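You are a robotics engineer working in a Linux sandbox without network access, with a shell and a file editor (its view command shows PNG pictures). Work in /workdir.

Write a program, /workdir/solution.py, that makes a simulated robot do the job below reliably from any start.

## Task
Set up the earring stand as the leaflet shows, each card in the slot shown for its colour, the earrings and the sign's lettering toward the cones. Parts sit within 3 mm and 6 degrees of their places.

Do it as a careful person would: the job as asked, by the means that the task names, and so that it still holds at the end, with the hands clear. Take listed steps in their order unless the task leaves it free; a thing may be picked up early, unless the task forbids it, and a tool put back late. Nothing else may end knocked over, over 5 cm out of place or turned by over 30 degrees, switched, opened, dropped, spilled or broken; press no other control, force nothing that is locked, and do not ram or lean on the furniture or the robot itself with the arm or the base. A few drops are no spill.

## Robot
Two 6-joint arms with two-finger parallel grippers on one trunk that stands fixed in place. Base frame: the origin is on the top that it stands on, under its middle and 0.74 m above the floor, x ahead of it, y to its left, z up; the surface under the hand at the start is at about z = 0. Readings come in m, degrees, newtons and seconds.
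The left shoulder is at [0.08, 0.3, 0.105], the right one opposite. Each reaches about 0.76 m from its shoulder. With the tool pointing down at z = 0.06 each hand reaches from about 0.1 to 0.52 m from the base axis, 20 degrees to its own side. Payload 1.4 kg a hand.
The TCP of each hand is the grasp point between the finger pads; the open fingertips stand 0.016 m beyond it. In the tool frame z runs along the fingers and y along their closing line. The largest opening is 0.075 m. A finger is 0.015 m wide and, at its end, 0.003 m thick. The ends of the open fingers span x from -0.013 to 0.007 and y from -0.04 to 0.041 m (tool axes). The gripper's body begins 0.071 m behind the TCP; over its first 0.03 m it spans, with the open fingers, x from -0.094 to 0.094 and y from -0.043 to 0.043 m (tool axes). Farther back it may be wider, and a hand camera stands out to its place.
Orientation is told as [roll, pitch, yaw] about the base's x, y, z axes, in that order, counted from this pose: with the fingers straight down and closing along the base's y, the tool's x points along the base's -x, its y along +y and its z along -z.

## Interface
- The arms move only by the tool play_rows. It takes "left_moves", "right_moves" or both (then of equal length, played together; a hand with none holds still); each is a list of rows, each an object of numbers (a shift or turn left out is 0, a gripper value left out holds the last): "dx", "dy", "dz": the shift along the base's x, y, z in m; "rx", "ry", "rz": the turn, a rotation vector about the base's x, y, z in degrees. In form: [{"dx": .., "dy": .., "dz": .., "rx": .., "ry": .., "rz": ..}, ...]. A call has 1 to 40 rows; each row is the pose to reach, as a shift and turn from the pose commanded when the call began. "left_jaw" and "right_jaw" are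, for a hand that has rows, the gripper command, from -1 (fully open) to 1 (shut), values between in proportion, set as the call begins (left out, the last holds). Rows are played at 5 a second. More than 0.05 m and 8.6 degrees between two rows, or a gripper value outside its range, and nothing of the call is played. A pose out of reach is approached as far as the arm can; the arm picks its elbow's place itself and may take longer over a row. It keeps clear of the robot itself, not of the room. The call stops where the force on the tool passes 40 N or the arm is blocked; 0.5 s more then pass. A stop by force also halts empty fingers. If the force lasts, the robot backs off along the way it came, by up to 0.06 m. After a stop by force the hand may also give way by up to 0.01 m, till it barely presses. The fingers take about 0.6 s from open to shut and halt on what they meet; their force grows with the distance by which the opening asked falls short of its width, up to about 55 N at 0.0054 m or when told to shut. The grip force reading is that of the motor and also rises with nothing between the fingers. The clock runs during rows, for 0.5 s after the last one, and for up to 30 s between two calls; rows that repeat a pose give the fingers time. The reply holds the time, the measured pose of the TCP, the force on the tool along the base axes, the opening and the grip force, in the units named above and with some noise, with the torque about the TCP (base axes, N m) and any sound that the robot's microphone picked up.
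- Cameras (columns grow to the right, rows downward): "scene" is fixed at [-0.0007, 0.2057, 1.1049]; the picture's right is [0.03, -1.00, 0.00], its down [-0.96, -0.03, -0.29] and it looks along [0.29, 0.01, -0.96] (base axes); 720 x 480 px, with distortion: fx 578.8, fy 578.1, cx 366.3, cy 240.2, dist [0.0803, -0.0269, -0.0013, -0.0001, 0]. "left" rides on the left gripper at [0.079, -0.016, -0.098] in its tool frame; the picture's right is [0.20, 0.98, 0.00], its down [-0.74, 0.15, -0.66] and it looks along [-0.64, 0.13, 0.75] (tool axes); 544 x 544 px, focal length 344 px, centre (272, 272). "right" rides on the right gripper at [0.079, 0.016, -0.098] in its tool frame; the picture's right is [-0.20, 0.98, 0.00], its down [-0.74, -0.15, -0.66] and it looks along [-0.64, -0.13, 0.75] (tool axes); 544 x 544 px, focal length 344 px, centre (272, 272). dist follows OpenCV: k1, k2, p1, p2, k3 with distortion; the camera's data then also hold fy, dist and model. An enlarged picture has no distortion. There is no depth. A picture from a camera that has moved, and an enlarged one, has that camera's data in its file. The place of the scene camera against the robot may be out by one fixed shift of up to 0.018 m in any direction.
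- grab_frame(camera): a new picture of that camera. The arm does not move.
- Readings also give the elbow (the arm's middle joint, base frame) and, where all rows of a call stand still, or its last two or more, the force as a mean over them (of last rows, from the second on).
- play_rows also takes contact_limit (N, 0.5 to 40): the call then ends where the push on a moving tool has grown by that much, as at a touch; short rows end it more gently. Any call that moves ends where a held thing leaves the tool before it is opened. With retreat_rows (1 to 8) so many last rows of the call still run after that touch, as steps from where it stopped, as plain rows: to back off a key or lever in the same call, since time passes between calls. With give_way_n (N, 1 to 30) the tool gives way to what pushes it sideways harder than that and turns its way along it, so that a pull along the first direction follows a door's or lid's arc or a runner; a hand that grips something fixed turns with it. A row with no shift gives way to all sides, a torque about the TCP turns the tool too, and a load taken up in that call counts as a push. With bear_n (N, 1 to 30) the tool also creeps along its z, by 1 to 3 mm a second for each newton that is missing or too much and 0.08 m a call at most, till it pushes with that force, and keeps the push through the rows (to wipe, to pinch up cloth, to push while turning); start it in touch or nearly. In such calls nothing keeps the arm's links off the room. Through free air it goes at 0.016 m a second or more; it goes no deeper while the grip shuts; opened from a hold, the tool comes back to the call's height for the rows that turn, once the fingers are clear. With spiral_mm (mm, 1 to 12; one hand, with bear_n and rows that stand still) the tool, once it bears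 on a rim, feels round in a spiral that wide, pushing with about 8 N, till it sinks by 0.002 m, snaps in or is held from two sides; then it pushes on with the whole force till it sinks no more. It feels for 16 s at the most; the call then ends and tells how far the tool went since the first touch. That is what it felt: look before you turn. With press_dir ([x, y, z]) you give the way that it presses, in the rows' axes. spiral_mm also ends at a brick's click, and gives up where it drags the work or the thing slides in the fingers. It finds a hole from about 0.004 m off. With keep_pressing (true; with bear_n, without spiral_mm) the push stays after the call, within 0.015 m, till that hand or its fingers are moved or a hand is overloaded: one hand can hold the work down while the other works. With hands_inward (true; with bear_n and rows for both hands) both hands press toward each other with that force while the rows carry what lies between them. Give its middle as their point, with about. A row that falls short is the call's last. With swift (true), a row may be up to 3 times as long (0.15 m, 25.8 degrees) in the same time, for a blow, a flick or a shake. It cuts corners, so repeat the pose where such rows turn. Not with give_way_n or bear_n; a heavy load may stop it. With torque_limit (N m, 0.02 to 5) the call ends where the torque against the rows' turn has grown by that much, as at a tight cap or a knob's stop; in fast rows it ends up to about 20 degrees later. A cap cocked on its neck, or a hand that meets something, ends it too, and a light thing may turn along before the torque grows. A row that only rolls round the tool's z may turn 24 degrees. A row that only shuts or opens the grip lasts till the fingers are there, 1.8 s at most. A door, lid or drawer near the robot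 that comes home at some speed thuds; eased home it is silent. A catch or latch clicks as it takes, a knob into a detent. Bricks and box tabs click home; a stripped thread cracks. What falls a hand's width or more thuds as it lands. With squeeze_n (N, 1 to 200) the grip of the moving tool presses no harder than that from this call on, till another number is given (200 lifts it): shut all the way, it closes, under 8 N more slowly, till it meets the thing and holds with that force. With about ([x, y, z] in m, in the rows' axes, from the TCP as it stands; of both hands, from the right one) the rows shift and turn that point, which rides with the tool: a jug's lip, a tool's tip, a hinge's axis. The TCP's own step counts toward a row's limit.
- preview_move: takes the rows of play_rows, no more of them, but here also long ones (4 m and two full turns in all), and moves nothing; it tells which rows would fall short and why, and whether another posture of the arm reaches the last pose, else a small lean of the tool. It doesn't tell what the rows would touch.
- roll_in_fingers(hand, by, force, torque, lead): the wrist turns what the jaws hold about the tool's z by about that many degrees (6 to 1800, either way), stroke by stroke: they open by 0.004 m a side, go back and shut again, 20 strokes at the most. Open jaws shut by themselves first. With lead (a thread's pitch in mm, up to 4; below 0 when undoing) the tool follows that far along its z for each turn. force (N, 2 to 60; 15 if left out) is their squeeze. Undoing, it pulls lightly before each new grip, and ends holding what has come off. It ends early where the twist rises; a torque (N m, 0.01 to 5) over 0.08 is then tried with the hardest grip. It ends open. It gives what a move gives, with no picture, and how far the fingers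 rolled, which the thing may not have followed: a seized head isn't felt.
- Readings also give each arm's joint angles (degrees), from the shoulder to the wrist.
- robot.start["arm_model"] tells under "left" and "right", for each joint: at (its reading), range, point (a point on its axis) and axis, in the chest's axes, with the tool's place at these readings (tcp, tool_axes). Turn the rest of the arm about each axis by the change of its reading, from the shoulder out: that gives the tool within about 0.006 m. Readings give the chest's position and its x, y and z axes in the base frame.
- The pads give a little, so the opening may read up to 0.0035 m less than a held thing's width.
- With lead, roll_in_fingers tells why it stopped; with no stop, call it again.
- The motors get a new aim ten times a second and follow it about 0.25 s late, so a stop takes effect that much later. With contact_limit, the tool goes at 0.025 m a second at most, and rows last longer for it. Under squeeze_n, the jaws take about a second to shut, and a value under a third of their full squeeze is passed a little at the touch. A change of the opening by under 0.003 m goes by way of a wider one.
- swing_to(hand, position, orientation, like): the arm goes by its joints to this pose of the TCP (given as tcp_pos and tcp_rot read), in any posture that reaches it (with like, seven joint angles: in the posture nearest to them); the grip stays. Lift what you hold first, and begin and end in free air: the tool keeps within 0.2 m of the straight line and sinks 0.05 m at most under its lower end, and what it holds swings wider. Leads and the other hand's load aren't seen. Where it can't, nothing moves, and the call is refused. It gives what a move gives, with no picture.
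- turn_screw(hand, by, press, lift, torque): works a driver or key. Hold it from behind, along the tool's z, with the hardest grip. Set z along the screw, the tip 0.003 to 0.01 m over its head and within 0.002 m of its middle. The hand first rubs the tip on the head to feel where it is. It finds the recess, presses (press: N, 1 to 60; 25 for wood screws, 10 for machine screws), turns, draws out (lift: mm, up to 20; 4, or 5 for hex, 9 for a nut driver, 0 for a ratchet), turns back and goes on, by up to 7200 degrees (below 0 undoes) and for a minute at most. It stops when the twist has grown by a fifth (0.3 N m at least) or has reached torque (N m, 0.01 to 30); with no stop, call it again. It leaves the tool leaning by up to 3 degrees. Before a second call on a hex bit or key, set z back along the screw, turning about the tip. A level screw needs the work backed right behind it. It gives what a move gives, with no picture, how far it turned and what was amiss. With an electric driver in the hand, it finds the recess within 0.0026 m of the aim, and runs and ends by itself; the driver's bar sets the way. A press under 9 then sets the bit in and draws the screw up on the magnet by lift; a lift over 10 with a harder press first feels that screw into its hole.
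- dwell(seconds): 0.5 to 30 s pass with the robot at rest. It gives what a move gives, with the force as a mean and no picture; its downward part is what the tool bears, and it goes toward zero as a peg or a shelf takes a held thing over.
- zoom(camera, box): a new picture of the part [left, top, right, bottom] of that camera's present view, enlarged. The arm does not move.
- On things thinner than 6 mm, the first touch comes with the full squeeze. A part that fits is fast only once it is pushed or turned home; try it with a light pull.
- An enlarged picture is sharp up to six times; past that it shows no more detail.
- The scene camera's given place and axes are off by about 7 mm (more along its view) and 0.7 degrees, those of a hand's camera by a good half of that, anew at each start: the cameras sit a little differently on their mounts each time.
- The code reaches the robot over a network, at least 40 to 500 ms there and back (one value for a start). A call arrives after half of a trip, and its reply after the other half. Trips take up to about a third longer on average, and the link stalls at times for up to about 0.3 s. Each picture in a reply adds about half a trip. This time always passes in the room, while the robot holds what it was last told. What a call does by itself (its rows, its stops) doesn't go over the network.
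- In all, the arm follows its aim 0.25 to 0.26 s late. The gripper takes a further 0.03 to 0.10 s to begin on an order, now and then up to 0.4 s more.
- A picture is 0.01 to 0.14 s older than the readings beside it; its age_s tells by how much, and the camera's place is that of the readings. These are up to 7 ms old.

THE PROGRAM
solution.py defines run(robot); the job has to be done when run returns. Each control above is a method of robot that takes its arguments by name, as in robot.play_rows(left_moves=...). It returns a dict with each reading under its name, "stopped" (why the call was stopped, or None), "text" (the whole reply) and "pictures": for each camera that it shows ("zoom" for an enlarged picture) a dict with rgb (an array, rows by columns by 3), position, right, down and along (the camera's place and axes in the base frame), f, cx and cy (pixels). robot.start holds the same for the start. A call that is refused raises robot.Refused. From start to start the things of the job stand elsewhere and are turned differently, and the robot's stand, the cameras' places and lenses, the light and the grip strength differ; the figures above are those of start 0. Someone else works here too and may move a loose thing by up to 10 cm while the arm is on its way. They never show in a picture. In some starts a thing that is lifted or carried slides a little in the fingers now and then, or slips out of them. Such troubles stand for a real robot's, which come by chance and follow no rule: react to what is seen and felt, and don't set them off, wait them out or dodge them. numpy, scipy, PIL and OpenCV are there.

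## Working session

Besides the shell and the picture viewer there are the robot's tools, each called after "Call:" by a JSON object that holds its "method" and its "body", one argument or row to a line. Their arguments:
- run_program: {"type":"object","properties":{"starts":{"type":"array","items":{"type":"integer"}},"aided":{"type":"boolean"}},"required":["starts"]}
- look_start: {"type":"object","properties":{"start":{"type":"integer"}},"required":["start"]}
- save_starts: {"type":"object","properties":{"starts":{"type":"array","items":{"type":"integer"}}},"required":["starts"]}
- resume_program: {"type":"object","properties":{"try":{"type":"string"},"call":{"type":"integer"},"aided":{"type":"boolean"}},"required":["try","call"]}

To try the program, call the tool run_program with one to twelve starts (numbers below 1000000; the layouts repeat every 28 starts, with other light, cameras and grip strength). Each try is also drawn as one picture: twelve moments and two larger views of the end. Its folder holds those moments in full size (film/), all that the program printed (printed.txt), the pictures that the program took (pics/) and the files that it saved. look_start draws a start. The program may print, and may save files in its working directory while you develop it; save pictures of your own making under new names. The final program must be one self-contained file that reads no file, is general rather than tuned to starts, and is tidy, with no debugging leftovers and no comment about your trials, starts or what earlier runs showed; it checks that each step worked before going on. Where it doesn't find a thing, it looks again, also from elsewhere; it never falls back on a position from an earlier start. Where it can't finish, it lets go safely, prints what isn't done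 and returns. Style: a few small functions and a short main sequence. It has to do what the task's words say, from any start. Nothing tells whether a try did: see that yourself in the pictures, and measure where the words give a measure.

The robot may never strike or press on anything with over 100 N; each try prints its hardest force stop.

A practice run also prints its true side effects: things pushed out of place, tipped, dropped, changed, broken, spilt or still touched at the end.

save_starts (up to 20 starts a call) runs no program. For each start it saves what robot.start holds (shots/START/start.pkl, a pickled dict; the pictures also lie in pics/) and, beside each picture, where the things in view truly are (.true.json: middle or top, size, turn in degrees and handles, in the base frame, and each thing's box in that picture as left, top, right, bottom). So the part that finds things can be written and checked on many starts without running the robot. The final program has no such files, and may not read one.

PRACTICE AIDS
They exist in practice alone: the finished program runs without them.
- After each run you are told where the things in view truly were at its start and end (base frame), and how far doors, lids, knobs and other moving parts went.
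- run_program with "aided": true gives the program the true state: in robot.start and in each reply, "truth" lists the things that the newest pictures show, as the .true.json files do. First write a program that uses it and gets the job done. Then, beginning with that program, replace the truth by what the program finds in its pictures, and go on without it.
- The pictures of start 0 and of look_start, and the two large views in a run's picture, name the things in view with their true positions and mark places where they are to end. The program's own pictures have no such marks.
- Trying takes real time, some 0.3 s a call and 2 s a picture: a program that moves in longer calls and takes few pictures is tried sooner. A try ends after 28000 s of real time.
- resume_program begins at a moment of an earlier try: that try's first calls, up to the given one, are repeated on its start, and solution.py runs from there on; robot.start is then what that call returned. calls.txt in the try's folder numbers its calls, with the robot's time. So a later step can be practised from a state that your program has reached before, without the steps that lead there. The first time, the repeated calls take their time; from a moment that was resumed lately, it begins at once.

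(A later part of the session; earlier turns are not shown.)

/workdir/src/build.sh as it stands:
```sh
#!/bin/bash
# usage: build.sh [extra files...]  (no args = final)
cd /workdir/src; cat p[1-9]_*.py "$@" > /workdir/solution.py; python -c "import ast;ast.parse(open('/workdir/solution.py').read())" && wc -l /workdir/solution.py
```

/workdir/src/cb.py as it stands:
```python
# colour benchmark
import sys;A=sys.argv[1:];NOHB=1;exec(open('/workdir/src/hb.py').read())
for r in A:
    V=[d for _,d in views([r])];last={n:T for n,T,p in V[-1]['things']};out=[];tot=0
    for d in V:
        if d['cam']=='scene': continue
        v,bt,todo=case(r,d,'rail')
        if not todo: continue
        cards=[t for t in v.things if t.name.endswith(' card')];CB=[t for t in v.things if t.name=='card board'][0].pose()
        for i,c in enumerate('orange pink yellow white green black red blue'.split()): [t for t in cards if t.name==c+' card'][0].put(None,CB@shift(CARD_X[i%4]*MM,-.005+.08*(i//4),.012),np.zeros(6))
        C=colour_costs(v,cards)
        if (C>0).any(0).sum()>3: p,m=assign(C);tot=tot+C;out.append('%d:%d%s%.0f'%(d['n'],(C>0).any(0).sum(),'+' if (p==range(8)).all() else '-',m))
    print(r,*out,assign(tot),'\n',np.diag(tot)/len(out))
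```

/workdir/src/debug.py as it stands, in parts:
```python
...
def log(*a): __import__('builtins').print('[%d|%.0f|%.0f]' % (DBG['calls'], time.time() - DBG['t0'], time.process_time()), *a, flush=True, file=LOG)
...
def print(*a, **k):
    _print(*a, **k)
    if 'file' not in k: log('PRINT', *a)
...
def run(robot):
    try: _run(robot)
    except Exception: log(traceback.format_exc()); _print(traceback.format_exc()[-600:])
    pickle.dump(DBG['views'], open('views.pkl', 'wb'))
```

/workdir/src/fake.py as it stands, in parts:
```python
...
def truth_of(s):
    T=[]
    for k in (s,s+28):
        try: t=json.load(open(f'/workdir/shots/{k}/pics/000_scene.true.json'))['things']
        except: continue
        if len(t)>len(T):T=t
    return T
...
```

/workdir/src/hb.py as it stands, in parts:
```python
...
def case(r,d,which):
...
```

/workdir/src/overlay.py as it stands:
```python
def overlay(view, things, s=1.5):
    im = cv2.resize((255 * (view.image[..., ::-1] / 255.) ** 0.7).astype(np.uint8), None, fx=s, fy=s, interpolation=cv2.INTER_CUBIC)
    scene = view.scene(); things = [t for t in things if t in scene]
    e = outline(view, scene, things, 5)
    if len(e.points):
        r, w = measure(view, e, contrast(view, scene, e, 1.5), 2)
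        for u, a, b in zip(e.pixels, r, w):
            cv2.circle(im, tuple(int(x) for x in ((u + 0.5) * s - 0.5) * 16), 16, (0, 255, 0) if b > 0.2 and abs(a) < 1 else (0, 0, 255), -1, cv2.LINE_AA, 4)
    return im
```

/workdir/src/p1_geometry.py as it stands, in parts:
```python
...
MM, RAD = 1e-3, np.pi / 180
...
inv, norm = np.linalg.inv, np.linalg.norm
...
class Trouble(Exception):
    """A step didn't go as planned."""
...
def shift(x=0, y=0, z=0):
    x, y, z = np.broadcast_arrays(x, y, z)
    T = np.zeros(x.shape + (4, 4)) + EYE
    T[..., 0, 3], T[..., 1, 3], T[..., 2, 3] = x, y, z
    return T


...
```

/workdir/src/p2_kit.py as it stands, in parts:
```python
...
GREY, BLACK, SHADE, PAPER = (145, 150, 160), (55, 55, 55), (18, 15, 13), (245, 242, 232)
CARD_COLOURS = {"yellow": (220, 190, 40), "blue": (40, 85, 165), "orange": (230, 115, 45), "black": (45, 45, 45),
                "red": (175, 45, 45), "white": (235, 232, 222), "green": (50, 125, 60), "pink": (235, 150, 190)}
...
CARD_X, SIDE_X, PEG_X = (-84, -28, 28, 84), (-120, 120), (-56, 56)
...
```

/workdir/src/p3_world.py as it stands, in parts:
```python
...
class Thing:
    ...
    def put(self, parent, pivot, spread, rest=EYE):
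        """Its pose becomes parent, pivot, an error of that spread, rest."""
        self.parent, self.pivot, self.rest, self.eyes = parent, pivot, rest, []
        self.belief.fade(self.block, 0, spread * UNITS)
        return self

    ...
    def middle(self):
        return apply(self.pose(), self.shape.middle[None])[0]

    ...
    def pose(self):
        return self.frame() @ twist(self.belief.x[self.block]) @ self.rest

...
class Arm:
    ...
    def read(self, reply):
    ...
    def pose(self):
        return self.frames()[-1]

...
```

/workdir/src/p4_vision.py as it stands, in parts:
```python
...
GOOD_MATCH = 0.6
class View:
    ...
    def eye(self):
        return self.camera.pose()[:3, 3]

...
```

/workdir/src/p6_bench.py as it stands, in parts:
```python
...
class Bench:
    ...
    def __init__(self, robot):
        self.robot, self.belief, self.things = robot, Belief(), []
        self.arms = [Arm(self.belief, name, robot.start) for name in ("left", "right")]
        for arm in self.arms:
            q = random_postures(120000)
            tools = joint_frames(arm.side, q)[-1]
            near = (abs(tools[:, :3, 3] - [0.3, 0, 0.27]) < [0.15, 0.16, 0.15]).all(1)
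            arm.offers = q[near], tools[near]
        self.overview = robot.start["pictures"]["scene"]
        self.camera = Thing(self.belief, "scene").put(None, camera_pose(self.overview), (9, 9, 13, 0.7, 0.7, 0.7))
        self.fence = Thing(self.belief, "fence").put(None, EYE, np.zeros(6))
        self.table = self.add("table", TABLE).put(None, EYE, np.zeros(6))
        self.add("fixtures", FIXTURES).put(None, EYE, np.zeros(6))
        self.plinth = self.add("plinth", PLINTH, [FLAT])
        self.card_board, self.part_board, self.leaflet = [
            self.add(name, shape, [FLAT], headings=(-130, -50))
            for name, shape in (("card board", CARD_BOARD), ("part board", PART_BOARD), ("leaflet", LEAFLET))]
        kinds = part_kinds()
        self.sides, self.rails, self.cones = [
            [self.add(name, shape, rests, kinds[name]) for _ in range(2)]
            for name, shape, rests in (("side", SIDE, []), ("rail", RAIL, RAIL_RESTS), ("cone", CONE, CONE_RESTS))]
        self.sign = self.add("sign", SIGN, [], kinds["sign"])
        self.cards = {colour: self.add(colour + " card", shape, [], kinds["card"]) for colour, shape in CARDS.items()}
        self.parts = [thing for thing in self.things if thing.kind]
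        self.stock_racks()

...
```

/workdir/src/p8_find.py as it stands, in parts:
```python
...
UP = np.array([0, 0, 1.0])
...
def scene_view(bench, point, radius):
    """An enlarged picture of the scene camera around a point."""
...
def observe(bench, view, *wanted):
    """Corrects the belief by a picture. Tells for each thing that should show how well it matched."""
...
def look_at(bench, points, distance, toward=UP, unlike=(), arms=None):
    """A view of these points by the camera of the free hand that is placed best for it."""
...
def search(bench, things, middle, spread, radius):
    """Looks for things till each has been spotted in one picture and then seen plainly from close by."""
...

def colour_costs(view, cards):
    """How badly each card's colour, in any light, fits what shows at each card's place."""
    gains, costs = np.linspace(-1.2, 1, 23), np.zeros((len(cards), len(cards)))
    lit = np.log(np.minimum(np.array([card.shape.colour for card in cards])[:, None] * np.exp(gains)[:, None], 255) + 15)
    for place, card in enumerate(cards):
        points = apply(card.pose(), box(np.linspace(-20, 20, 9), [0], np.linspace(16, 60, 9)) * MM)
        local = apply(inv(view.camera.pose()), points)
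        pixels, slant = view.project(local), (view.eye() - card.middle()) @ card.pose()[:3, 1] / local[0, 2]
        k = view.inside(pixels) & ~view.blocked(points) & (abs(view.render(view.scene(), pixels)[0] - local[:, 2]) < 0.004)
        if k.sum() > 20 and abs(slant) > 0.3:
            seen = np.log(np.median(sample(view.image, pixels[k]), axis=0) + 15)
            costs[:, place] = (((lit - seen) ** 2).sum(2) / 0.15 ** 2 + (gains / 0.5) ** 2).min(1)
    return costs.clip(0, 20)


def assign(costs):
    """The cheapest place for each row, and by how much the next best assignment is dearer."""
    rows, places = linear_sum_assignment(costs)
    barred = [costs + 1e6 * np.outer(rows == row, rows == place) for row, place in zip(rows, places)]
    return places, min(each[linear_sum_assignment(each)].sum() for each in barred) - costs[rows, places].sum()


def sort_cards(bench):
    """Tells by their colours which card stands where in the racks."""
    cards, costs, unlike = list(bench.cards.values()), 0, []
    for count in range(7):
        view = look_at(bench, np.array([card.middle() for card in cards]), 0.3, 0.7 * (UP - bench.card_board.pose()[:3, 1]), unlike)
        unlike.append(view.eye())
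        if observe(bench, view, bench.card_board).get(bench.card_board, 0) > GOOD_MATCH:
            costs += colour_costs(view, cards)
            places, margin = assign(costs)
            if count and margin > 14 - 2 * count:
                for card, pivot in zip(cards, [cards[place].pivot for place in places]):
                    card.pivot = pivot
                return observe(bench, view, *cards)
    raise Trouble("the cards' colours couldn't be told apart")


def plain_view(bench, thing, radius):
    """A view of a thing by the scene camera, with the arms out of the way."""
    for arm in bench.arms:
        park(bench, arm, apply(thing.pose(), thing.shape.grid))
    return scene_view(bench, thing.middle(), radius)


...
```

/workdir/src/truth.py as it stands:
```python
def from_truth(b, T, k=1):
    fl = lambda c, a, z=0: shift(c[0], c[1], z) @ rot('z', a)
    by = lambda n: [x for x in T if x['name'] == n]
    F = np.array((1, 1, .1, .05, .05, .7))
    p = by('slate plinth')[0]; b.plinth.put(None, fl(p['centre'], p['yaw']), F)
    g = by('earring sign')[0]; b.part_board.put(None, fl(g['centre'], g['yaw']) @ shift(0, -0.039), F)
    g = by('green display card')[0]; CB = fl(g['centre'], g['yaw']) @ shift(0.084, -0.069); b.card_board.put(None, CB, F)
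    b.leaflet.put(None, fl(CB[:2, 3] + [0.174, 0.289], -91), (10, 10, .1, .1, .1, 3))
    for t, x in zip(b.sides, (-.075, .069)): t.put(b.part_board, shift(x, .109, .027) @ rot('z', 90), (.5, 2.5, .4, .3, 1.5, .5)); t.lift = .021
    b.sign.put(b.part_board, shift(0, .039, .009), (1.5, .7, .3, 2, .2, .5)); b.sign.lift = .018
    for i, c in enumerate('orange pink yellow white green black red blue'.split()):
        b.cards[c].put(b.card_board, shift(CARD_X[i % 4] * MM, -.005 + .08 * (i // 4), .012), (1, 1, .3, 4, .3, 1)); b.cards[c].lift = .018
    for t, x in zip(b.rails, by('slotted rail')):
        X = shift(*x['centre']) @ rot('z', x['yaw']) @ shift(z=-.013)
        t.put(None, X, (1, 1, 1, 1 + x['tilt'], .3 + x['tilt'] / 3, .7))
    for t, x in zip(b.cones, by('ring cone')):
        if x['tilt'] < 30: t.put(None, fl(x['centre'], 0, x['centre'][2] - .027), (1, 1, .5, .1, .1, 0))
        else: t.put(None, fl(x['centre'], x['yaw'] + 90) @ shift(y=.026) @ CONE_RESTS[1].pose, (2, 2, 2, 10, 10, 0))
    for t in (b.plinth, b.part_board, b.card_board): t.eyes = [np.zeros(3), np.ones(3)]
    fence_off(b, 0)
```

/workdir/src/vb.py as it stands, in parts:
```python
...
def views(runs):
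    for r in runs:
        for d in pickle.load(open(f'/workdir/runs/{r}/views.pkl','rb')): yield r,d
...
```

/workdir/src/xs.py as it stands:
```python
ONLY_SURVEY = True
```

```bash
cd /workdir/src; cat > /tmp/cc.py <<'E'
import sys;NOHB=1;exec(open('/workdir/src/hb.py').read())
src=open('/workdir/src/p8_find.py').read();src=src[src.index('def colour_costs'):src.index('def assign')].replace("            costs[:, place]","            SEEN[place]=np.exp(seen)-15\n            costs[:, place]");exec(src)
for r in ['015_start0','015_start11','015_start7','015_start2','014_start9','014_start21']:
    V=[d for _,d in views([r])];n=0
    for d in V:
        if d['cam']=='scene' or n>4 or d['n']>22: continue
        n0=d['n'];d['n']=20;v,bt,todo=case(r,d,'rail')
        if not todo: continue
        cards=[t for t in v.things if t.name.endswith(' card')];CB=[t for t in v.things if t.name=='card board'][0].pose()
        for i,c in enumerate('orange pink yellow white green black red blue'.split()): [t for t in cards if t.name==c+' card'][0].put(None,CB@shift(CARD_X[i%4]*MM,-.005+.08*(i//4),.012),np.zeros(6))
        SEEN={};colour_costs(v,cards)
        if len(SEEN)>5: n+=1;print(r[-2:],n0,*['%3d,%3d,%3d |'%tuple(SEEN.get(i,(0,0,0))) for i in range(8)])
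print(CARD_COLOURS)
E
OMP_NUM_THREADS=1 python /tmp/cc.py
```

```text
t0 10 167,124, 36 |  34, 51, 82 | 133, 63, 26 |  31, 26, 23 | 108, 33, 27 | 185,172,158 |  40, 59, 32 | 157, 97,101 |
t0 11 141,107, 31 |  29, 41, 65 | 115, 54, 21 |  24, 20, 17 |  89, 25, 19 | 154,146,134 |  30, 48, 24 | 133, 84, 87 |
t0 12 141,107, 31 |  28, 41, 67 | 115, 55, 21 |  24, 21, 18 |  88, 25, 19 | 154,146,133 |  30, 48, 24 | 133, 83, 87 |
11 14 254,254,183 | 109,122,152 |   0,  0,  0 | 103, 80, 67 | 231, 88, 61 | 254,254,254 | 140,187, 99 |   0,  0,  0 |
11 18 254,253,172 | 116,133,180 | 254,157, 79 | 100, 80, 66 | 238,102, 81 | 253,254,249 | 114,162, 84 | 254,253,246 |
11 19 254,254,160 | 112,142,206 | 254,163, 86 | 101, 80, 66 | 241,102, 79 | 254,254,254 | 124,168, 88 | 254,253,243 |
11 20 254,254,160 | 112,142,206 | 254,162, 85 | 101, 80, 66 | 241,102, 80 | 254,254,254 | 124,168, 88 | 254,253,243 |
t7 13 140, 99, 24 |  40, 50, 72 | 140, 63, 23 |  35, 28, 22 | 114, 33, 24 | 150,135,117 |  45, 63, 33 | 140, 80, 79 |
t7 14 136, 95, 23 |  33, 44, 66 | 138, 61, 23 |  30, 23, 18 |  99, 28, 21 | 151,134,117 |  40, 57, 31 | 138, 80, 77 |
t7 15 145,102, 26 |  40, 50, 72 | 144, 63, 24 |  32, 25, 21 | 106, 32, 24 | 157,139,122 |  42, 64, 34 | 144, 83, 81 |
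t7 16 145,102, 26 |  40, 50, 72 | 144, 64, 24 |  32, 25, 21 | 106, 32, 24 | 157,139,122 |  42, 64, 34 | 143, 83, 81 |
t7 18 169,120, 44 |  88, 89,103 | 168, 76, 30 |  68, 54, 41 | 152, 68, 53 | 199,177,155 |   0,  0,  0 | 171,103, 94 |
t2 9 145,108, 26 |  34, 48, 66 | 116, 53, 18 |   0,  0,  0 | 101, 33, 23 | 155,144,124 |  39, 58, 29 | 140, 87, 86 |
t2 10 144,109, 27 |  31, 47, 70 | 121, 56, 19 |  29, 25, 20 | 103, 29, 22 | 155,144,125 |  35, 57, 28 | 142, 88, 87 |
t9 6  93, 67, 13 |  27, 37, 51 | 103, 47, 16 |  23, 19, 13 |  83, 24, 15 | 107,101, 84 |  30, 48, 22 |  96, 56, 52 |
21 6 145,107, 29 |  41, 59, 92 | 129, 58, 25 |  32, 27, 25 | 115, 35, 27 | 139,128,117 |  33, 51, 28 | 127, 79, 80 |
{'yellow': (220, 190, 40), 'blue': (40, 85, 165), 'orange': (230, 115, 45), 'black': (45, 45, 45), 'red': (175, 45, 45), 'white': (235, 232, 222), 'green': (50, 125, 60), 'pink': (235, 150, 190)}
```

```bash
cd /workdir/src; python - <<'E'
exec(open('/dev/stdin').read()) if 0 else None
def sub(f,a,b):
    s=open(f).read();assert s.count(a)==1,(f,a,s.count(a));open(f,'w').write(s.replace(a,b))
def between(f,a,b,new):
    s=open(f).read();i=s.index(a);j=s.index(b,i) if b else len(s);open(f,'w').write(s[:i]+new+s[j:])
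open('ed.py','w').write('''def sub(f,a,b):
    s=open(f).read();assert s.count(a)==1,(f,a,s.count(a));open(f,'w').write(s.replace(a,b))
def between(f,a,b,new):
    s=open(f).read();i=s.index(a);j=s.index(b,i) if b else len(s);open(f,'w').write(s[:i]+new+s[j:])
''')
between('p2_kit.py','CARD_COLOURS =','ALL =','''CARD_COLOURS = {"yellow": (218, 175, 46), "blue": (48, 80, 140), "orange": (200, 98, 40), "black": (44, 42, 40),
                "red": (160, 46, 42), "white": (235, 232, 222), "green": (54, 102, 55), "pink": (218, 140, 165)}
''')
sub('p8_find.py','''    lit = np.log(np.minimum(np.array([card.shape.colour for card in cards])[:, None] * np.exp(gains)[:, None], 255) + 15)''','''    lights = np.outer(np.exp(gains), (1, 0.95, 0.86))
    lit = np.log(np.minimum(np.array([card.shape.colour for card in cards])[:, None] * lights, 255) + 15)''')
sub('p8_find.py','/ 0.15 ** 2 + (gains / 0.5) ** 2).min(1)','/ 0.09 ** 2 + ((gains + 0.2) / 0.5) ** 2).min(1)')
between('p8_find.py','def sort_cards','def plain_view','''def sort_cards(bench):
    """Tells by their colours which card stands where in the racks; in glare, their backs tell more than their fronts."""
    board, cards, costs, unlike = bench.card_board, list(bench.cards.values()), np.zeros((8, 8)), []
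    for count, side in enumerate((-1, 0, 1, -1, 1, 0, 1, -1)):
        toward = 0.7 * (UP + side * board.pose()[:3, 1])
        view = look_at(bench, np.array([card.middle() for card in cards]), 0.27, toward, unlike) if side else scene_view(bench, board.middle(), 0.13)
        unlike.append(view.eye())
        if observe(bench, view, board).get(board, 0) > GOOD_MATCH:
            costs += colour_costs(view, cards)
        places, margin = assign(costs)
        if count and margin > 15 - 2 * count:
            for card, pivot in zip(cards, [cards[place].pivot for place in places]):
                card.pivot = pivot
            return observe(bench, view, *cards)
    raise Trouble("the cards' colours couldn't be told apart")


''')
E
export OMP_NUM_THREADS=1; python cb.py $(cd ../runs; ls -d 015_*); ./build.sh overlay.py debug.py xs.py
cat > sv.py <<'E'
# survey report: sv.py run...
exec(open('/workdir/src/fake.py').read());import re
for r in sys.argv[1:]:
    L=open(f'/workdir/runs/{r}/log.txt').read();T=truth_of(int(r.split('t')[-1])%28);out=[]
    for m in re.finditer(r'FOUND (\w+) \[(.*?)\] yaw (\S+) up (\S+)',L):
        p=np.array(m[2].split(),float);c=[x for x in T if m[1] in x['name']];x=min(c,key=lambda x:norm(np.array(x['centre'])*1e3-p));e=p-np.array(x['centre'])*1e3
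        out.append('%s(%d,%d,%d%s)'%(m[1][0],*e,'' if m[1]=='cone' else ',%d'%((float(m[3])-x['yaw']+90)%(360 if m[1]=='plinth' else 180)-90))+'L'*(float(m[4])<.5))
    S=re.search(r'\[(\S+)\] SURVEYED',L);L0=L[:S.start()] if S else L
    print(r,S and S[1],'pics',L0.count('  ov'),'CARDS ok' if "['orange', 'pink', 'yellow', 'white', 'green', 'black', 'red', 'blue']" in L else 'CARDS BAD',L.count('assign'),*out,*re.findall(r'PRINT (?!Not done|Giving up: survey)(.*)',L0),'TB'*('Traceback' in L0))
E
```

```text
015_start0 12:8+19 (array([0, 1, 2, 3, 4, 5, 6, 7]), np.float64(18.989740265808912)) 
 [2.12 1.05 0.67 0.79 0.79 0.39 1.5  0.49]
015_start11 14:6-0 17:4-0 18:8-0 19:8-0 20:8-0 47:7-0 (array([0, 1, 2, 3, 4, 5, 6, 7]), np.float64(11.237206264698216)) 
 [18.47 10.27  8.9   4.26  5.8   2.1   4.97  3.46]
015_start2 12:4-0 (array([0, 1, 5, 3, 4, 7, 6, 2]), np.float64(0.0)) 
 [0.   1.79 0.   0.52 0.99 0.   1.57 0.  ]
015_start7 13:8+19 14:8+18 15:8+19 16:8+19 18:7-0 (array([0, 1, 2, 3, 4, 5, 6, 7]), np.float64(94.26181273583809)) 
 [2.23 7.16 0.45 1.69 3.67 0.59 1.46 1.47]
1889 /workdir/solution.py
```

Call:
{"method": "run_program", "body": {
  "starts": [11,14,23,16,3,5]
}}

```text
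start 11: the program ran to its end; ended at 314 s after 81 calls; force stops 0; side effects: none; picture: runs/016_start11/film.png
truly, at the start (base frame, m): slate plinth middle [0.29, 0.198, 0.018], turned -162.0 degrees; stepped side middle [0.412, 0.57, 0.112], turned -3.0 degrees; slotted rail middle [0.294, 0.615, 0.022], turned -95.0 degrees; ring cone middle [0.287, -0.284, 0.027], turned 88.0 degrees; stepped side middle [0.404, 0.427, 0.112], turned -3.0 degrees; slotted rail middle [0.046, 0.517, 0.013], turned -104.0 degrees; ring cone middle [0.173, 0.0, 0.036], turned 70.0 degrees; red display card middle [0.358, -0.138, 0.044], turned -90.0 degrees; white display card middle [0.278, -0.194, 0.044], turned -90.0 degrees; green display card middle [0.358, -0.026, 0.044], turned -90.0 degrees; pink display card middle [0.278, -0.082, 0.044], turned -90.0 degrees; yellow display card middle [0.278, -0.138, 0.044], turned -90.0 degrees; blue display card middle [0.358, -0.194, 0.044], turned -90.0 degrees; orange display card middle [0.278, -0.026, 0.044], turned -90.0 degrees; black display card middle [0.358, -0.082, 0.044], turned -90.0 degrees; earring sign middle [0.338, 0.499, 0.033], turned -93.0 degrees
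truly, at the end (base frame, m): slate plinth middle [0.29, 0.198, 0.018], turned -162.0 degrees; stepped side middle [0.412, 0.57, 0.112], turned -3.0 degrees; slotted rail middle [0.294, 0.615, 0.022], turned -95.0 degrees; ring cone middle [0.287, -0.284, 0.027], turned 88.0 degrees; stepped side middle [0.404, 0.427, 0.112], turned -3.0 degrees; slotted rail middle [0.046, 0.517, 0.013], turned -104.0 degrees; ring cone middle [0.173, 0.0, 0.036], turned 70.0 degrees; red display card middle [0.358, -0.138, 0.044], turned -90.0 degrees; white display card middle [0.278, -0.194, 0.044], turned -90.0 degrees; green display card middle [0.358, -0.026, 0.044], turned -90.0 degrees; pink display card middle [0.278, -0.082, 0.044], turned -90.0 degrees; yellow display card middle [0.278, -0.138, 0.044], turned -90.0 degrees; blue display card middle [0.358, -0.194, 0.044], turned -90.0 degrees; orange display card middle [0.278, -0.026, 0.044], turned -90.0 degrees; black display card middle [0.358, -0.082, 0.044], turned -90.0 degrees; earring sign middle [0.338, 0.499, 0.033], turned -93.0 degrees
Giving up: survey only
Not done: side, side, rail, rail, cone, cone, sign, yellow card, blue card, orange card, black card, red card, white card, green card, pink card

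start 14: the program ran to its end; ended at 252 s after 69 calls; force stops 0; side effects: none; picture: runs/016_start14/film.png
truly, at the start (base frame, m): slate plinth middle [0.319, 0.054, 0.018], turned -90.0 degrees; stepped side middle [0.447, 0.43, 0.112], turned 0.0 degrees; slotted rail middle [0.238, 0.4, 0.022], turned -84.0 degrees; ring cone middle [0.16, -0.152, 0.027], turned 93.0 degrees; stepped side middle [0.447, 0.286, 0.112], turned 0.0 degrees; slotted rail middle [0.148, 0.296, 0.013], turned 86.0 degrees; ring cone middle [0.516, -0.186, 0.01], turned -111.0 degrees; red display card middle [0.408, -0.288, 0.044], turned -90.0 degrees; white display card middle [0.328, -0.344, 0.044], turned -90.0 degrees; green display card middle [0.408, -0.176, 0.044], turned -90.0 degrees; pink display card middle [0.328, -0.232, 0.044], turned -90.0 degrees; yellow display card middle [0.328, -0.288, 0.044], turned -90.0 degrees; blue display card middle [0.408, -0.344, 0.044], turned -90.0 degrees; orange display card middle [0.328, -0.176, 0.044], turned -90.0 degrees; black display card middle [0.408, -0.232, 0.044], turned -90.0 degrees; earring sign middle [0.377, 0.355, 0.033], turned -90.0 degrees
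truly, at the end (base frame, m): slate plinth middle [0.319, 0.054, 0.018], turned -90.0 degrees; stepped side middle [0.447, 0.43, 0.112], turned 0.0 degrees; slotted rail middle [0.238, 0.4, 0.022], turned -84.0 degrees; ring cone middle [0.16, -0.152, 0.027], turned 93.0 degrees; stepped side middle [0.447, 0.286, 0.112], turned 0.0 degrees; slotted rail middle [0.148, 0.296, 0.013], turned 86.0 degrees; ring cone middle [0.516, -0.186, 0.01], turned -111.0 degrees; red display card middle [0.408, -0.288, 0.044], turned -90.0 degrees; white display card middle [0.328, -0.344, 0.044], turned -90.0 degrees; green display card middle [0.408, -0.176, 0.044], turned -90.0 degrees; pink display card middle [0.328, -0.232, 0.044], turned -90.0 degrees; yellow display card middle [0.328, -0.288, 0.044], turned -90.0 degrees; blue display card middle [0.408, -0.344, 0.044], turned -90.0 degrees; orange display card middle [0.328, -0.176, 0.044], turned -90.0 degrees; black display card middle [0.408, -0.232, 0.044], turned -90.0 degrees; earring sign middle [0.377, 0.355, 0.033], turned -90.0 degrees
Giving up: survey only
Not done: side, side, rail, rail, cone, cone, sign, yellow card, blue card, orange card, black card, red card, white card, green card, pink card

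start 23: the program ran to its end; ended at 310 s after 83 calls; force stops 0; side effects: none; picture: runs/016_start23/film.png
truly, at the start (base frame, m): slate plinth middle [0.337, 0.138, 0.018], turned 146.0 degrees; stepped side middle [0.448, 0.541, 0.112], turned 1.0 degrees; slotted rail middle [0.326, 0.481, 0.022], turned -98.0 degrees; stepped side middle [0.45, 0.397, 0.112], turned 1.0 degrees; slotted rail middle [0.229, 0.495, 0.022], turned -99.0 degrees; ring cone middle [0.46, -0.328, 0.027], turned 150.0 degrees; red display card middle [0.408, -0.188, 0.044], turned -90.0 degrees; white display card middle [0.328, -0.244, 0.044], turned -90.0 degrees; green display card middle [0.408, -0.076, 0.044], turned -90.0 degrees; pink display card middle [0.328, -0.132, 0.044], turned -90.0 degrees; yellow display card middle [0.328, -0.188, 0.044], turned -90.0 degrees; blue display card middle [0.408, -0.244, 0.044], turned -90.0 degrees; orange display card middle [0.328, -0.076, 0.044], turned -90.0 degrees; black display card middle [0.408, -0.132, 0.044], turned -90.0 degrees; earring sign middle [0.379, 0.465, 0.033], turned -89.0 degrees; card board middle [0.339, -0.16, 0.012], turned -90.0 degrees
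truly, at the end (base frame, m): slate plinth middle [0.337, 0.138, 0.018], turned 146.0 degrees; stepped side middle [0.448, 0.541, 0.112], turned 1.0 degrees; slotted rail middle [0.326, 0.481, 0.022], turned -98.0 degrees; ring cone middle [0.58, -0.17, 0.027], turned -167.0 degrees; stepped side middle [0.45, 0.397, 0.112], turned 1.0 degrees; slotted rail middle [0.229, 0.495, 0.022], turned -99.0 degrees; ring cone middle [0.46, -0.328, 0.027], turned 150.0 degrees; red display card middle [0.408, -0.188, 0.044], turned -90.0 degrees; white display card middle [0.328, -0.244, 0.044], turned -90.0 degrees; green display card middle [0.408, -0.076, 0.044], turned -90.0 degrees; pink display card middle [0.328, -0.132, 0.044], turned -90.0 degrees; yellow display card middle [0.328, -0.188, 0.044], turned -90.0 degrees; blue display card middle [0.408, -0.244, 0.044], turned -90.0 degrees; orange display card middle [0.328, -0.076, 0.044], turned -90.0 degrees; black display card middle [0.408, -0.132, 0.044], turned -90.0 degrees; earring sign middle [0.379, 0.465, 0.033], turned -89.0 degrees
Giving up: survey only
Not done: side, side, rail, rail, cone, cone, sign, yellow card, blue card, orange card, black card, red card, white card, green card, pink card

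start 16: the program ran to its end; ended at 240 s after 66 calls; force stops 0; side effects: none; picture: runs/016_start16/film.png
truly, at the start (base frame, m): slate plinth middle [0.251, -0.079, 0.018], turned 20.0 degrees; stepped side middle [0.44, 0.339, 0.112], turned 1.0 degrees; slotted rail middle [0.303, 0.262, 0.022], turned -89.0 degrees; ring cone middle [0.154, -0.435, 0.027], turned -100.0 degrees; stepped side middle [0.442, 0.195, 0.112], turned 1.0 degrees; slotted rail middle [0.216, 0.298, 0.022], turned -73.0 degrees; ring cone middle [0.543, -0.421, 0.027], turned -124.0 degrees; red display card middle [0.408, -0.388, 0.044], turned -90.0 degrees; white display card middle [0.328, -0.444, 0.044], turned -90.0 degrees; green display card middle [0.408, -0.276, 0.044], turned -90.0 degrees; pink display card middle [0.328, -0.332, 0.044], turned -90.0 degrees; yellow display card middle [0.328, -0.388, 0.044], turned -90.0 degrees; blue display card middle [0.408, -0.444, 0.044], turned -90.0 degrees; orange display card middle [0.328, -0.276, 0.044], turned -90.0 degrees; black display card middle [0.408, -0.332, 0.044], turned -90.0 degrees; earring sign middle [0.371, 0.263, 0.033], turned -89.0 degrees
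truly, at the end (base frame, m): slate plinth middle [0.251, -0.079, 0.018], turned 20.0 degrees; stepped side middle [0.44, 0.339, 0.112], turned 1.0 degrees; slotted rail middle [0.303, 0.262, 0.022], turned -89.0 degrees; ring cone middle [0.154, -0.435, 0.027], turned -100.0 degrees; stepped side middle [0.442, 0.195, 0.112], turned 1.0 degrees; slotted rail middle [0.216, 0.298, 0.022], turned -73.0 degrees; ring cone middle [0.543, -0.421, 0.027], turned -124.0 degrees; red display card middle [0.408, -0.388, 0.044], turned -90.0 degrees; white display card middle [0.328, -0.444, 0.044], turned -90.0 degrees; green display card middle [0.408, -0.276, 0.044], turned -90.0 degrees; pink display card middle [0.328, -0.332, 0.044], turned -90.0 degrees; yellow display card middle [0.328, -0.388, 0.044], turned -90.0 degrees; blue display card middle [0.408, -0.444, 0.044], turned -90.0 degrees; orange display card middle [0.328, -0.276, 0.044], turned -90.0 degrees; black display card middle [0.408, -0.332, 0.044], turned -90.0 degrees; earring sign middle [0.371, 0.263, 0.033], turned -89.0 degrees
Giving up: survey only
Not done: side, side, rail, rail, cone, cone, sign, yellow card, blue card, orange card, black card, red card, white card, green card, pink card

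start 3: the program ran to its end; ended at 239 s after 63 calls; force stops 0; side effects: none; picture: runs/016_start3/film.png
truly, at the start (base frame, m): slate plinth middle [0.338, 0.247, 0.018], turned 12.0 degrees; stepped side middle [0.45, 0.62, 0.112], turned 0.0 degrees; slotted rail middle [0.327, 0.574, 0.022], turned -93.0 degrees; ring cone middle [0.277, -0.271, 0.011], turned -79.0 degrees; stepped side middle [0.45, 0.476, 0.112], turned 0.0 degrees; slotted rail middle [0.159, 0.469, 0.019], turned -3.0 degrees; ring cone middle [0.393, -0.218, 0.027], turned -144.0 degrees; red display card middle [0.408, -0.088, 0.044], turned -90.0 degrees; white display card middle [0.328, -0.144, 0.044], turned -90.0 degrees; green display card middle [0.408, 0.024, 0.044], turned -90.0 degrees; pink display card middle [0.328, -0.032, 0.044], turned -90.0 degrees; yellow display card middle [0.328, -0.088, 0.044], turned -90.0 degrees; blue display card middle [0.408, -0.144, 0.044], turned -90.0 degrees; orange display card middle [0.328, 0.024, 0.044], turned -90.0 degrees; black display card middle [0.408, -0.032, 0.044], turned -90.0 degrees; earring sign middle [0.38, 0.545, 0.033], turned -90.0 degrees
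truly, at the end (base frame, m): slate plinth middle [0.338, 0.247, 0.018], turned 12.0 degrees; stepped side middle [0.45, 0.62, 0.112], turned 0.0 degrees; slotted rail middle [0.327, 0.574, 0.022], turned -93.0 degrees; ring cone middle [0.277, -0.271, 0.011], turned -79.0 degrees; stepped side middle [0.45, 0.476, 0.112], turned 0.0 degrees; slotted rail middle [0.159, 0.469, 0.019], turned -3.0 degrees; ring cone middle [0.393, -0.218, 0.027], turned -144.0 degrees; red display card middle [0.408, -0.088, 0.044], turned -90.0 degrees; white display card middle [0.328, -0.144, 0.044], turned -90.0 degrees; green display card middle [0.408, 0.024, 0.044], turned -90.0 degrees; pink display card middle [0.328, -0.032, 0.044], turned -90.0 degrees; yellow display card middle [0.328, -0.088, 0.044], turned -90.0 degrees; blue display card middle [0.408, -0.144, 0.044], turned -90.0 degrees; orange display card middle [0.328, 0.024, 0.044], turned -90.0 degrees; black display card middle [0.408, -0.032, 0.044], turned -90.0 degrees; earring sign middle [0.38, 0.545, 0.033], turned -90.0 degrees
Giving up: survey only
Not done: side, side, rail, rail, cone, cone, sign, yellow card, blue card, orange card, black card, red card, white card, green card, pink card

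start 5: the program ran to its end; ended at 356 s after 92 calls; force stops 0; side effects: none; picture: runs/016_start5/film.png
truly, at the start (base frame, m): slate plinth middle [0.266, 0.14, 0.018], turned 6.0 degrees; stepped side middle [0.445, 0.527, 0.112], turned -4.0 degrees; slotted rail middle [0.412, 0.573, 0.022], turned -91.0 degrees; ring cone middle [0.467, 0.121, 0.027], turned -112.0 degrees; stepped side middle [0.436, 0.383, 0.112], turned -4.0 degrees; slotted rail middle [0.182, 0.512, 0.013], turned -95.0 degrees; ring cone middle [0.458, -0.335, 0.027], turned 166.0 degrees; red display card middle [0.408, -0.188, 0.044], turned -90.0 degrees; white display card middle [0.328, -0.244, 0.044], turned -90.0 degrees; green display card middle [0.408, -0.076, 0.044], turned -90.0 degrees; pink display card middle [0.328, -0.132, 0.044], turned -90.0 degrees; blue display card middle [0.408, -0.244, 0.044], turned -90.0 degrees; orange display card middle [0.328, -0.076, 0.044], turned -90.0 degrees; black display card middle [0.408, -0.132, 0.044], turned -90.0 degrees; earring sign middle [0.37, 0.456, 0.033], turned -94.0 degrees; card board middle [0.339, -0.16, 0.012], turned -90.0 degrees
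truly, at the end (base frame, m): slate plinth middle [0.266, 0.14, 0.018], turned 6.0 degrees; stepped side middle [0.445, 0.527, 0.112], turned -4.0 degrees; slotted rail middle [0.412, 0.573, 0.022], turned -91.0 degrees; ring cone middle [0.467, 0.121, 0.027], turned -112.0 degrees; stepped side middle [0.436, 0.383, 0.112], turned -4.0 degrees; slotted rail middle [0.182, 0.512, 0.013], turned -95.0 degrees; ring cone middle [0.458, -0.335, 0.027], turned 166.0 degrees; red display card middle [0.408, -0.188, 0.044], turned -90.0 degrees; white display card middle [0.328, -0.244, 0.044], turned -90.0 degrees; green display card middle [0.408, -0.076, 0.044], turned -90.0 degrees; pink display card middle [0.328, -0.132, 0.044], turned -90.0 degrees; yellow display card middle [0.328, -0.188, 0.044], turned -90.0 degrees; blue display card middle [0.408, -0.244, 0.044], turned -90.0 degrees; orange display card middle [0.328, -0.076, 0.044], turned -90.0 degrees; black display card middle [0.408, -0.132, 0.044], turned -90.0 degrees; earring sign middle [0.37, 0.456, 0.033], turned -94.0 degrees
Giving up: survey only
Not done: side, side, rail, rail, cone, cone, sign, yellow card, blue card, orange card, black card, red card, white card, green card, pink card
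```

```bash
cd /workdir/src; export OMP_NUM_THREADS=1; python sv.py $(cd ../runs; ls -d 016_*); (nohup python t4.py 1 3 4 5 6 7 8 10 12 13 > /tmp/a0.txt 2>&1 &) ; (nohup python t4.py 14 15 16 17 18 19 20 22 24 25 26 27 0 9 11 21 > /tmp/a2.txt 2>&1 &); ./build.sh overlay.py debug.py
```

```text
016_start11 81|456|115 pics 34 CARDS ok 3 p(-1,3,1,0) r(-8,-23,0,1) r(-1,4,1,0) c(0,2,-2) c(0,4,0) 
016_start14 69|373|96 pics 28 CARDS ok 2 p(-6,0,1,1) r(-9,0,0,0) r(-9,1,0,1) c(-4,0,1) c(-2,2,0)L 
016_start16 66|350|81 pics 26 CARDS ok 2 p(-2,0,1,0) r(-2,0,0,-1) r(-1,0,0,0) c(-4,-1,1) c(-3,-1,-1) 
016_start23 83|445|117 pics 32 CARDS ok 2 p(-5,1,1,0) r(-8,0,1,0) r(-7,1,0,0) c(0,-1,0) c(116,158,-1) 
016_start3 63|353|84 pics 26 CARDS ok 2 p(5,-5,1,0) r(11,-10,0,-2) r(8,-5,1,0) c(3,-7,0) c(2,-6,-1)L 
016_start5 92|565|162 pics 41 CARDS ok 2 p(-3,3,1,0) r(-2,3,1,0) r(-3,3,0,0) c(-3,3,-1) c(-2,0,1) 
1888 /workdir/solution.py
```

Call:
{"method": "run_program", "body": {
  "starts": [0,2,9,21]
}}

```text
start 0: the program ran to its end; ended at 1256 s after 482 calls; force stops 0; side effects: none; picture: runs/017_start0/film.png
truly, at the start (base frame, m): slate plinth middle [0.305, 0.239, 0.018], turned -94.0 degrees; stepped side middle [0.454, 0.626, 0.112], turned 0.0 degrees; slotted rail middle [0.116, 0.53, 0.013], turned -80.0 degrees; ring cone middle [0.363, -0.127, 0.036], turned -8.0 degrees; stepped side middle [0.455, 0.482, 0.112], turned 0.0 degrees; slotted rail middle [0.308, 0.551, 0.022], turned 110.0 degrees; ring cone middle [0.409, -0.238, 0.027], turned -119.0 degrees; red display card middle [0.408, -0.088, 0.044], turned -90.0 degrees; white display card middle [0.328, -0.144, 0.044], turned -90.0 degrees; green display card middle [0.408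, 0.024, 0.044], turned -90.0 degrees; pink display card middle [0.328, -0.032, 0.044], turned -90.0 degrees; yellow display card middle [0.328, -0.088, 0.044], turned -90.0 degrees; blue display card middle [0.408, -0.144, 0.044], turned -90.0 degrees; orange display card middle [0.328, 0.024, 0.044], turned -90.0 degrees; black display card middle [0.408, -0.032, 0.044], turned -90.0 degrees; earring sign middle [0.385, 0.551, 0.033], turned -90.0 degrees
truly, at the end (base frame, m): slate plinth middle [0.305, 0.239, 0.018], turned -94.0 degrees; stepped side middle [0.319, 0.118, 0.107], turned -94.0 degrees; slotted rail middle [0.338, 0.237, 0.11], turned -95.0 degrees; ring cone middle [0.235, 0.189, 0.049], turned 7.0 degrees; stepped side middle [0.338, 0.357, 0.107], turned -94.0 degrees; slotted rail middle [0.291, 0.241, 0.06], turned 85.0 degrees; ring cone middle [0.409, -0.238, 0.027], turned -119.0 degrees; red display card middle [0.291, 0.326, 0.092], turned -95.0 degrees; white display card middle [0.287, 0.27, 0.093], turned -95.0 degrees; green display card middle [0.282, 0.214, 0.093], turned -95.0 degrees; pink display card middle [0.279, 0.158, 0.093], turned -95.0 degrees; yellow display card middle [0.344, 0.321, 0.143], turned -95.0 degrees; blue display card middle [0.334, 0.266, 0.143], turned -95.0 degrees; orange display card middle [0.33, 0.21, 0.143], turned -95.0 degrees; black display card middle [0.325, 0.154, 0.143], turned -95.0 degrees; earring sign middle [0.376, 0.234, 0.203], turned -94.0 degrees
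Trying again: the hand missed the orange card
Trying again: no way to its place was found for the cone
Trying again: no way to its place was found for the cone
Trying again: no way to its place was found for the cone
Trying again: no way to its place was found for the cone
Trying again: no way to its place was found for the cone
Trying again: no way to its place was found for the cone
Trying again: no way to its place was found for the cone
Trying again: no way to its place was found for the cone
Trying again: no way to its place was found for the cone
Giving up: no way to its place was found for the cone
Not done: cone

start 2: the program ran to its end; ended at 1498 s after 587 calls; force stops 0; side effects: none; picture: runs/017_start2/film.png
truly, at the start (base frame, m): slate plinth middle [0.282, 0.216, 0.018], turned 18.0 degrees; stepped side middle [0.452, 0.616, 0.112], turned -4.0 degrees; slotted rail middle [0.284, 0.581, 0.022], turned 84.0 degrees; ring cone middle [0.144, -0.158, 0.01], turned 54.0 degrees; stepped side middle [0.442, 0.472, 0.112], turned -4.0 degrees; slotted rail middle [0.242, 0.556, 0.022], turned -94.0 degrees; ring cone middle [0.134, -0.015, 0.027], turned 54.0 degrees; red display card middle [0.408, -0.088, 0.044], turned -90.0 degrees; white display card middle [0.328, -0.144, 0.044], turned -90.0 degrees; green display card middle [0.408, 0.024, 0.044], turned -90.0 degrees; pink display card middle [0.328, -0.032, 0.044], turned -90.0 degrees; yellow display card middle [0.328, -0.088, 0.044], turned -90.0 degrees; blue display card middle [0.408, -0.144, 0.044], turned -90.0 degrees; orange display card middle [0.328, 0.024, 0.044], turned -90.0 degrees; black display card middle [0.408, -0.032, 0.044], turned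 -90.0 degrees; earring sign middle [0.377, 0.546, 0.033], turned -94.0 degrees
truly, at the end (base frame, m): slate plinth middle [0.282, 0.216, 0.018], turned 18.0 degrees; stepped side middle [0.389, 0.275, 0.107], turned 18.0 degrees; slotted rail middle [0.272, 0.248, 0.11], turned 18.0 degrees; ring cone middle [0.356, 0.171, 0.049], turned 161.0 degrees; stepped side middle [0.161, 0.202, 0.107], turned 18.0 degrees; slotted rail middle [0.286, 0.202, 0.06], turned -162.0 degrees; ring cone middle [0.249, 0.136, 0.049], turned -92.0 degrees; red display card middle [0.208, 0.17, 0.093], turned 18.0 degrees; white display card middle [0.261, 0.189, 0.093], turned 18.0 degrees; green display card middle [0.315, 0.204, 0.093], turned 18.0 degrees; pink display card middle [0.368, 0.223, 0.093], turned 18.0 degrees; yellow display card middle [0.194, 0.215, 0.143], turned 18.0 degrees; blue display card middle [0.248, 0.233, 0.143], turned 18.0 degrees; orange display card middle [0.301, 0.25, 0.143], turned 18.0 degrees; black display card middle [0.354, 0.269, 0.143], turned 18.0 degrees; earring sign middle [0.26, 0.284, 0.203], turned 18.0 degrees
Trying again: no free way was found
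Trying again: the hand missed the yellow card
Trying again: the goal is blocked
Trying again: the goal is blocked
Trying again: the goal is blocked
Trying again: the goal is blocked
Trying again: the goal is blocked
Trying again: no free way was found
The stand is set up.

start 9: the program ran to its end; ended at 1155 s after 455 calls; force stops 0; side effects: none; picture: runs/017_start9/film.png
truly, at the start (base frame, m): slate plinth middle [0.294, 0.043, 0.018], turned -92.0 degrees; stepped side middle [0.447, 0.43, 0.112], turned 0.0 degrees; slotted rail middle [0.309, 0.355, 0.022], turned -90.0 degrees; ring cone middle [0.155, -0.084, 0.027], turned 11.0 degrees; stepped side middle [0.447, 0.286, 0.112], turned 0.0 degrees; slotted rail middle [0.192, 0.347, 0.019], turned 79.0 degrees; ring cone middle [0.461, -0.146, 0.036], turned 123.0 degrees; red display card middle [0.408, -0.288, 0.044], turned -90.0 degrees; white display card middle [0.328, -0.344, 0.044], turned -90.0 degrees; green display card middle [0.408, -0.176, 0.044], turned -90.0 degrees; pink display card middle [0.328, -0.232, 0.044], turned -90.0 degrees; yellow display card middle [0.328, -0.288, 0.044], turned -90.0 degrees; blue display card middle [0.408, -0.344, 0.044], turned -90.0 degrees; orange display card middle [0.328, -0.176, 0.044], turned -90.0 degrees; black display card middle [0.408, -0.232, 0.044], turned -90.0 degrees; earring sign middle [0.377, 0.355, 0.033], turned -90.0 degrees
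truly, at the end (base frame, m): slate plinth middle [0.294, 0.043, 0.018], turned -92.0 degrees; stepped side middle [0.322, 0.162, 0.107], turned -92.0 degrees; slotted rail middle [0.279, 0.044, 0.06], turned 88.0 degrees; ring cone middle [0.231, 0.102, 0.049], turned 95.0 degrees; stepped side middle [0.312, -0.078, 0.107], turned -92.0 degrees; slotted rail middle [0.327, 0.042, 0.11], turned 88.0 degrees; ring cone middle [0.226, -0.01, 0.049], turned 8.0 degrees; red display card middle [0.276, 0.129, 0.093], turned -92.0 degrees; white display card middle [0.274, 0.072, 0.093], turned -92.0 degrees; green display card middle [0.272, 0.016, 0.093], turned -92.0 degrees; pink display card middle [0.269, -0.039, 0.093], turned -92.0 degrees; yellow display card middle [0.324, 0.127, 0.143], turned -92.0 degrees; blue display card middle [0.322, 0.07, 0.143], turned -92.0 degrees; orange display card middle [0.319, 0.014, 0.143], turned -92.0 degrees; black display card middle [0.317, -0.042, 0.143], turned -92.0 degrees; earring sign middle [0.365, 0.04, 0.203], turned -92.0 degrees
Trying again: the rail isn't where it was
Trying again: the hand missed the yellow card
The stand is set up.

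start 21: the program ran to its end; ended at 1170 s after 462 calls; force stops 0; side effects: none; picture: runs/017_start21/film.png
truly, at the start (base frame, m): slate plinth middle [0.247, 0.05, 0.018], turned 21.0 degrees; stepped side middle [0.447, 0.43, 0.112], turned 0.0 degrees; slotted rail middle [0.309, 0.355, 0.022], turned -90.0 degrees; ring cone middle [0.29, -0.205, 0.036], turned 134.0 degrees; stepped side middle [0.447, 0.286, 0.112], turned 0.0 degrees; slotted rail middle [0.211, 0.426, 0.022], turned -75.0 degrees; ring cone middle [0.273, -0.276, 0.036], turned -77.0 degrees; red display card middle [0.408, -0.288, 0.044], turned -90.0 degrees; white display card middle [0.328, -0.344, 0.044], turned -90.0 degrees; green display card middle [0.408, -0.176, 0.044], turned -90.0 degrees; pink display card middle [0.328, -0.232, 0.044], turned -90.0 degrees; yellow display card middle [0.328, -0.288, 0.044], turned -90.0 degrees; blue display card middle [0.408, -0.344, 0.044], turned -90.0 degrees; orange display card middle [0.328, -0.176, 0.044], turned -90.0 degrees; black display card middle [0.408, -0.232, 0.044], turned -90.0 degrees; earring sign middle [0.377, 0.355, 0.033], turned -90.0 degrees
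truly, at the end (base frame, m): slate plinth middle [0.247, 0.05, 0.018], turned 21.0 degrees; stepped side middle [0.35, 0.115, 0.107], turned 21.0 degrees; slotted rail middle [0.251, 0.036, 0.06], turned 21.0 degrees; ring cone middle [0.322, 0.009, 0.049], turned 102.0 degrees; stepped side middle [0.126, 0.028, 0.107], turned 21.0 degrees; slotted rail middle [0.235, 0.081, 0.11], turned -159.0 degrees; ring cone middle [0.217, -0.032, 0.049], turned -24.0 degrees; red display card middle [0.175, -0.001, 0.093], turned 21.0 degrees; white display card middle [0.228, 0.02, 0.093], turned 21.0 degrees; green display card middle [0.279, 0.04, 0.093], turned 21.0 degrees; pink display card middle [0.332, 0.06, 0.092], turned 21.0 degrees; yellow display card middle [0.159, 0.044, 0.143], turned 21.0 degrees; blue display card middle [0.211, 0.066, 0.143], turned 21.0 degrees; orange display card middle [0.263, 0.084, 0.143], turned 21.0 degrees; black display card middle [0.315, 0.106, 0.143], turned 21.0 degrees; earring sign middle [0.221, 0.117, 0.203], turned 21.0 degrees
Trying again: no free way was found
Trying again: the yellow card doesn't sit in its place
Trying again: the hand missed the yellow card
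The stand is set up.
```

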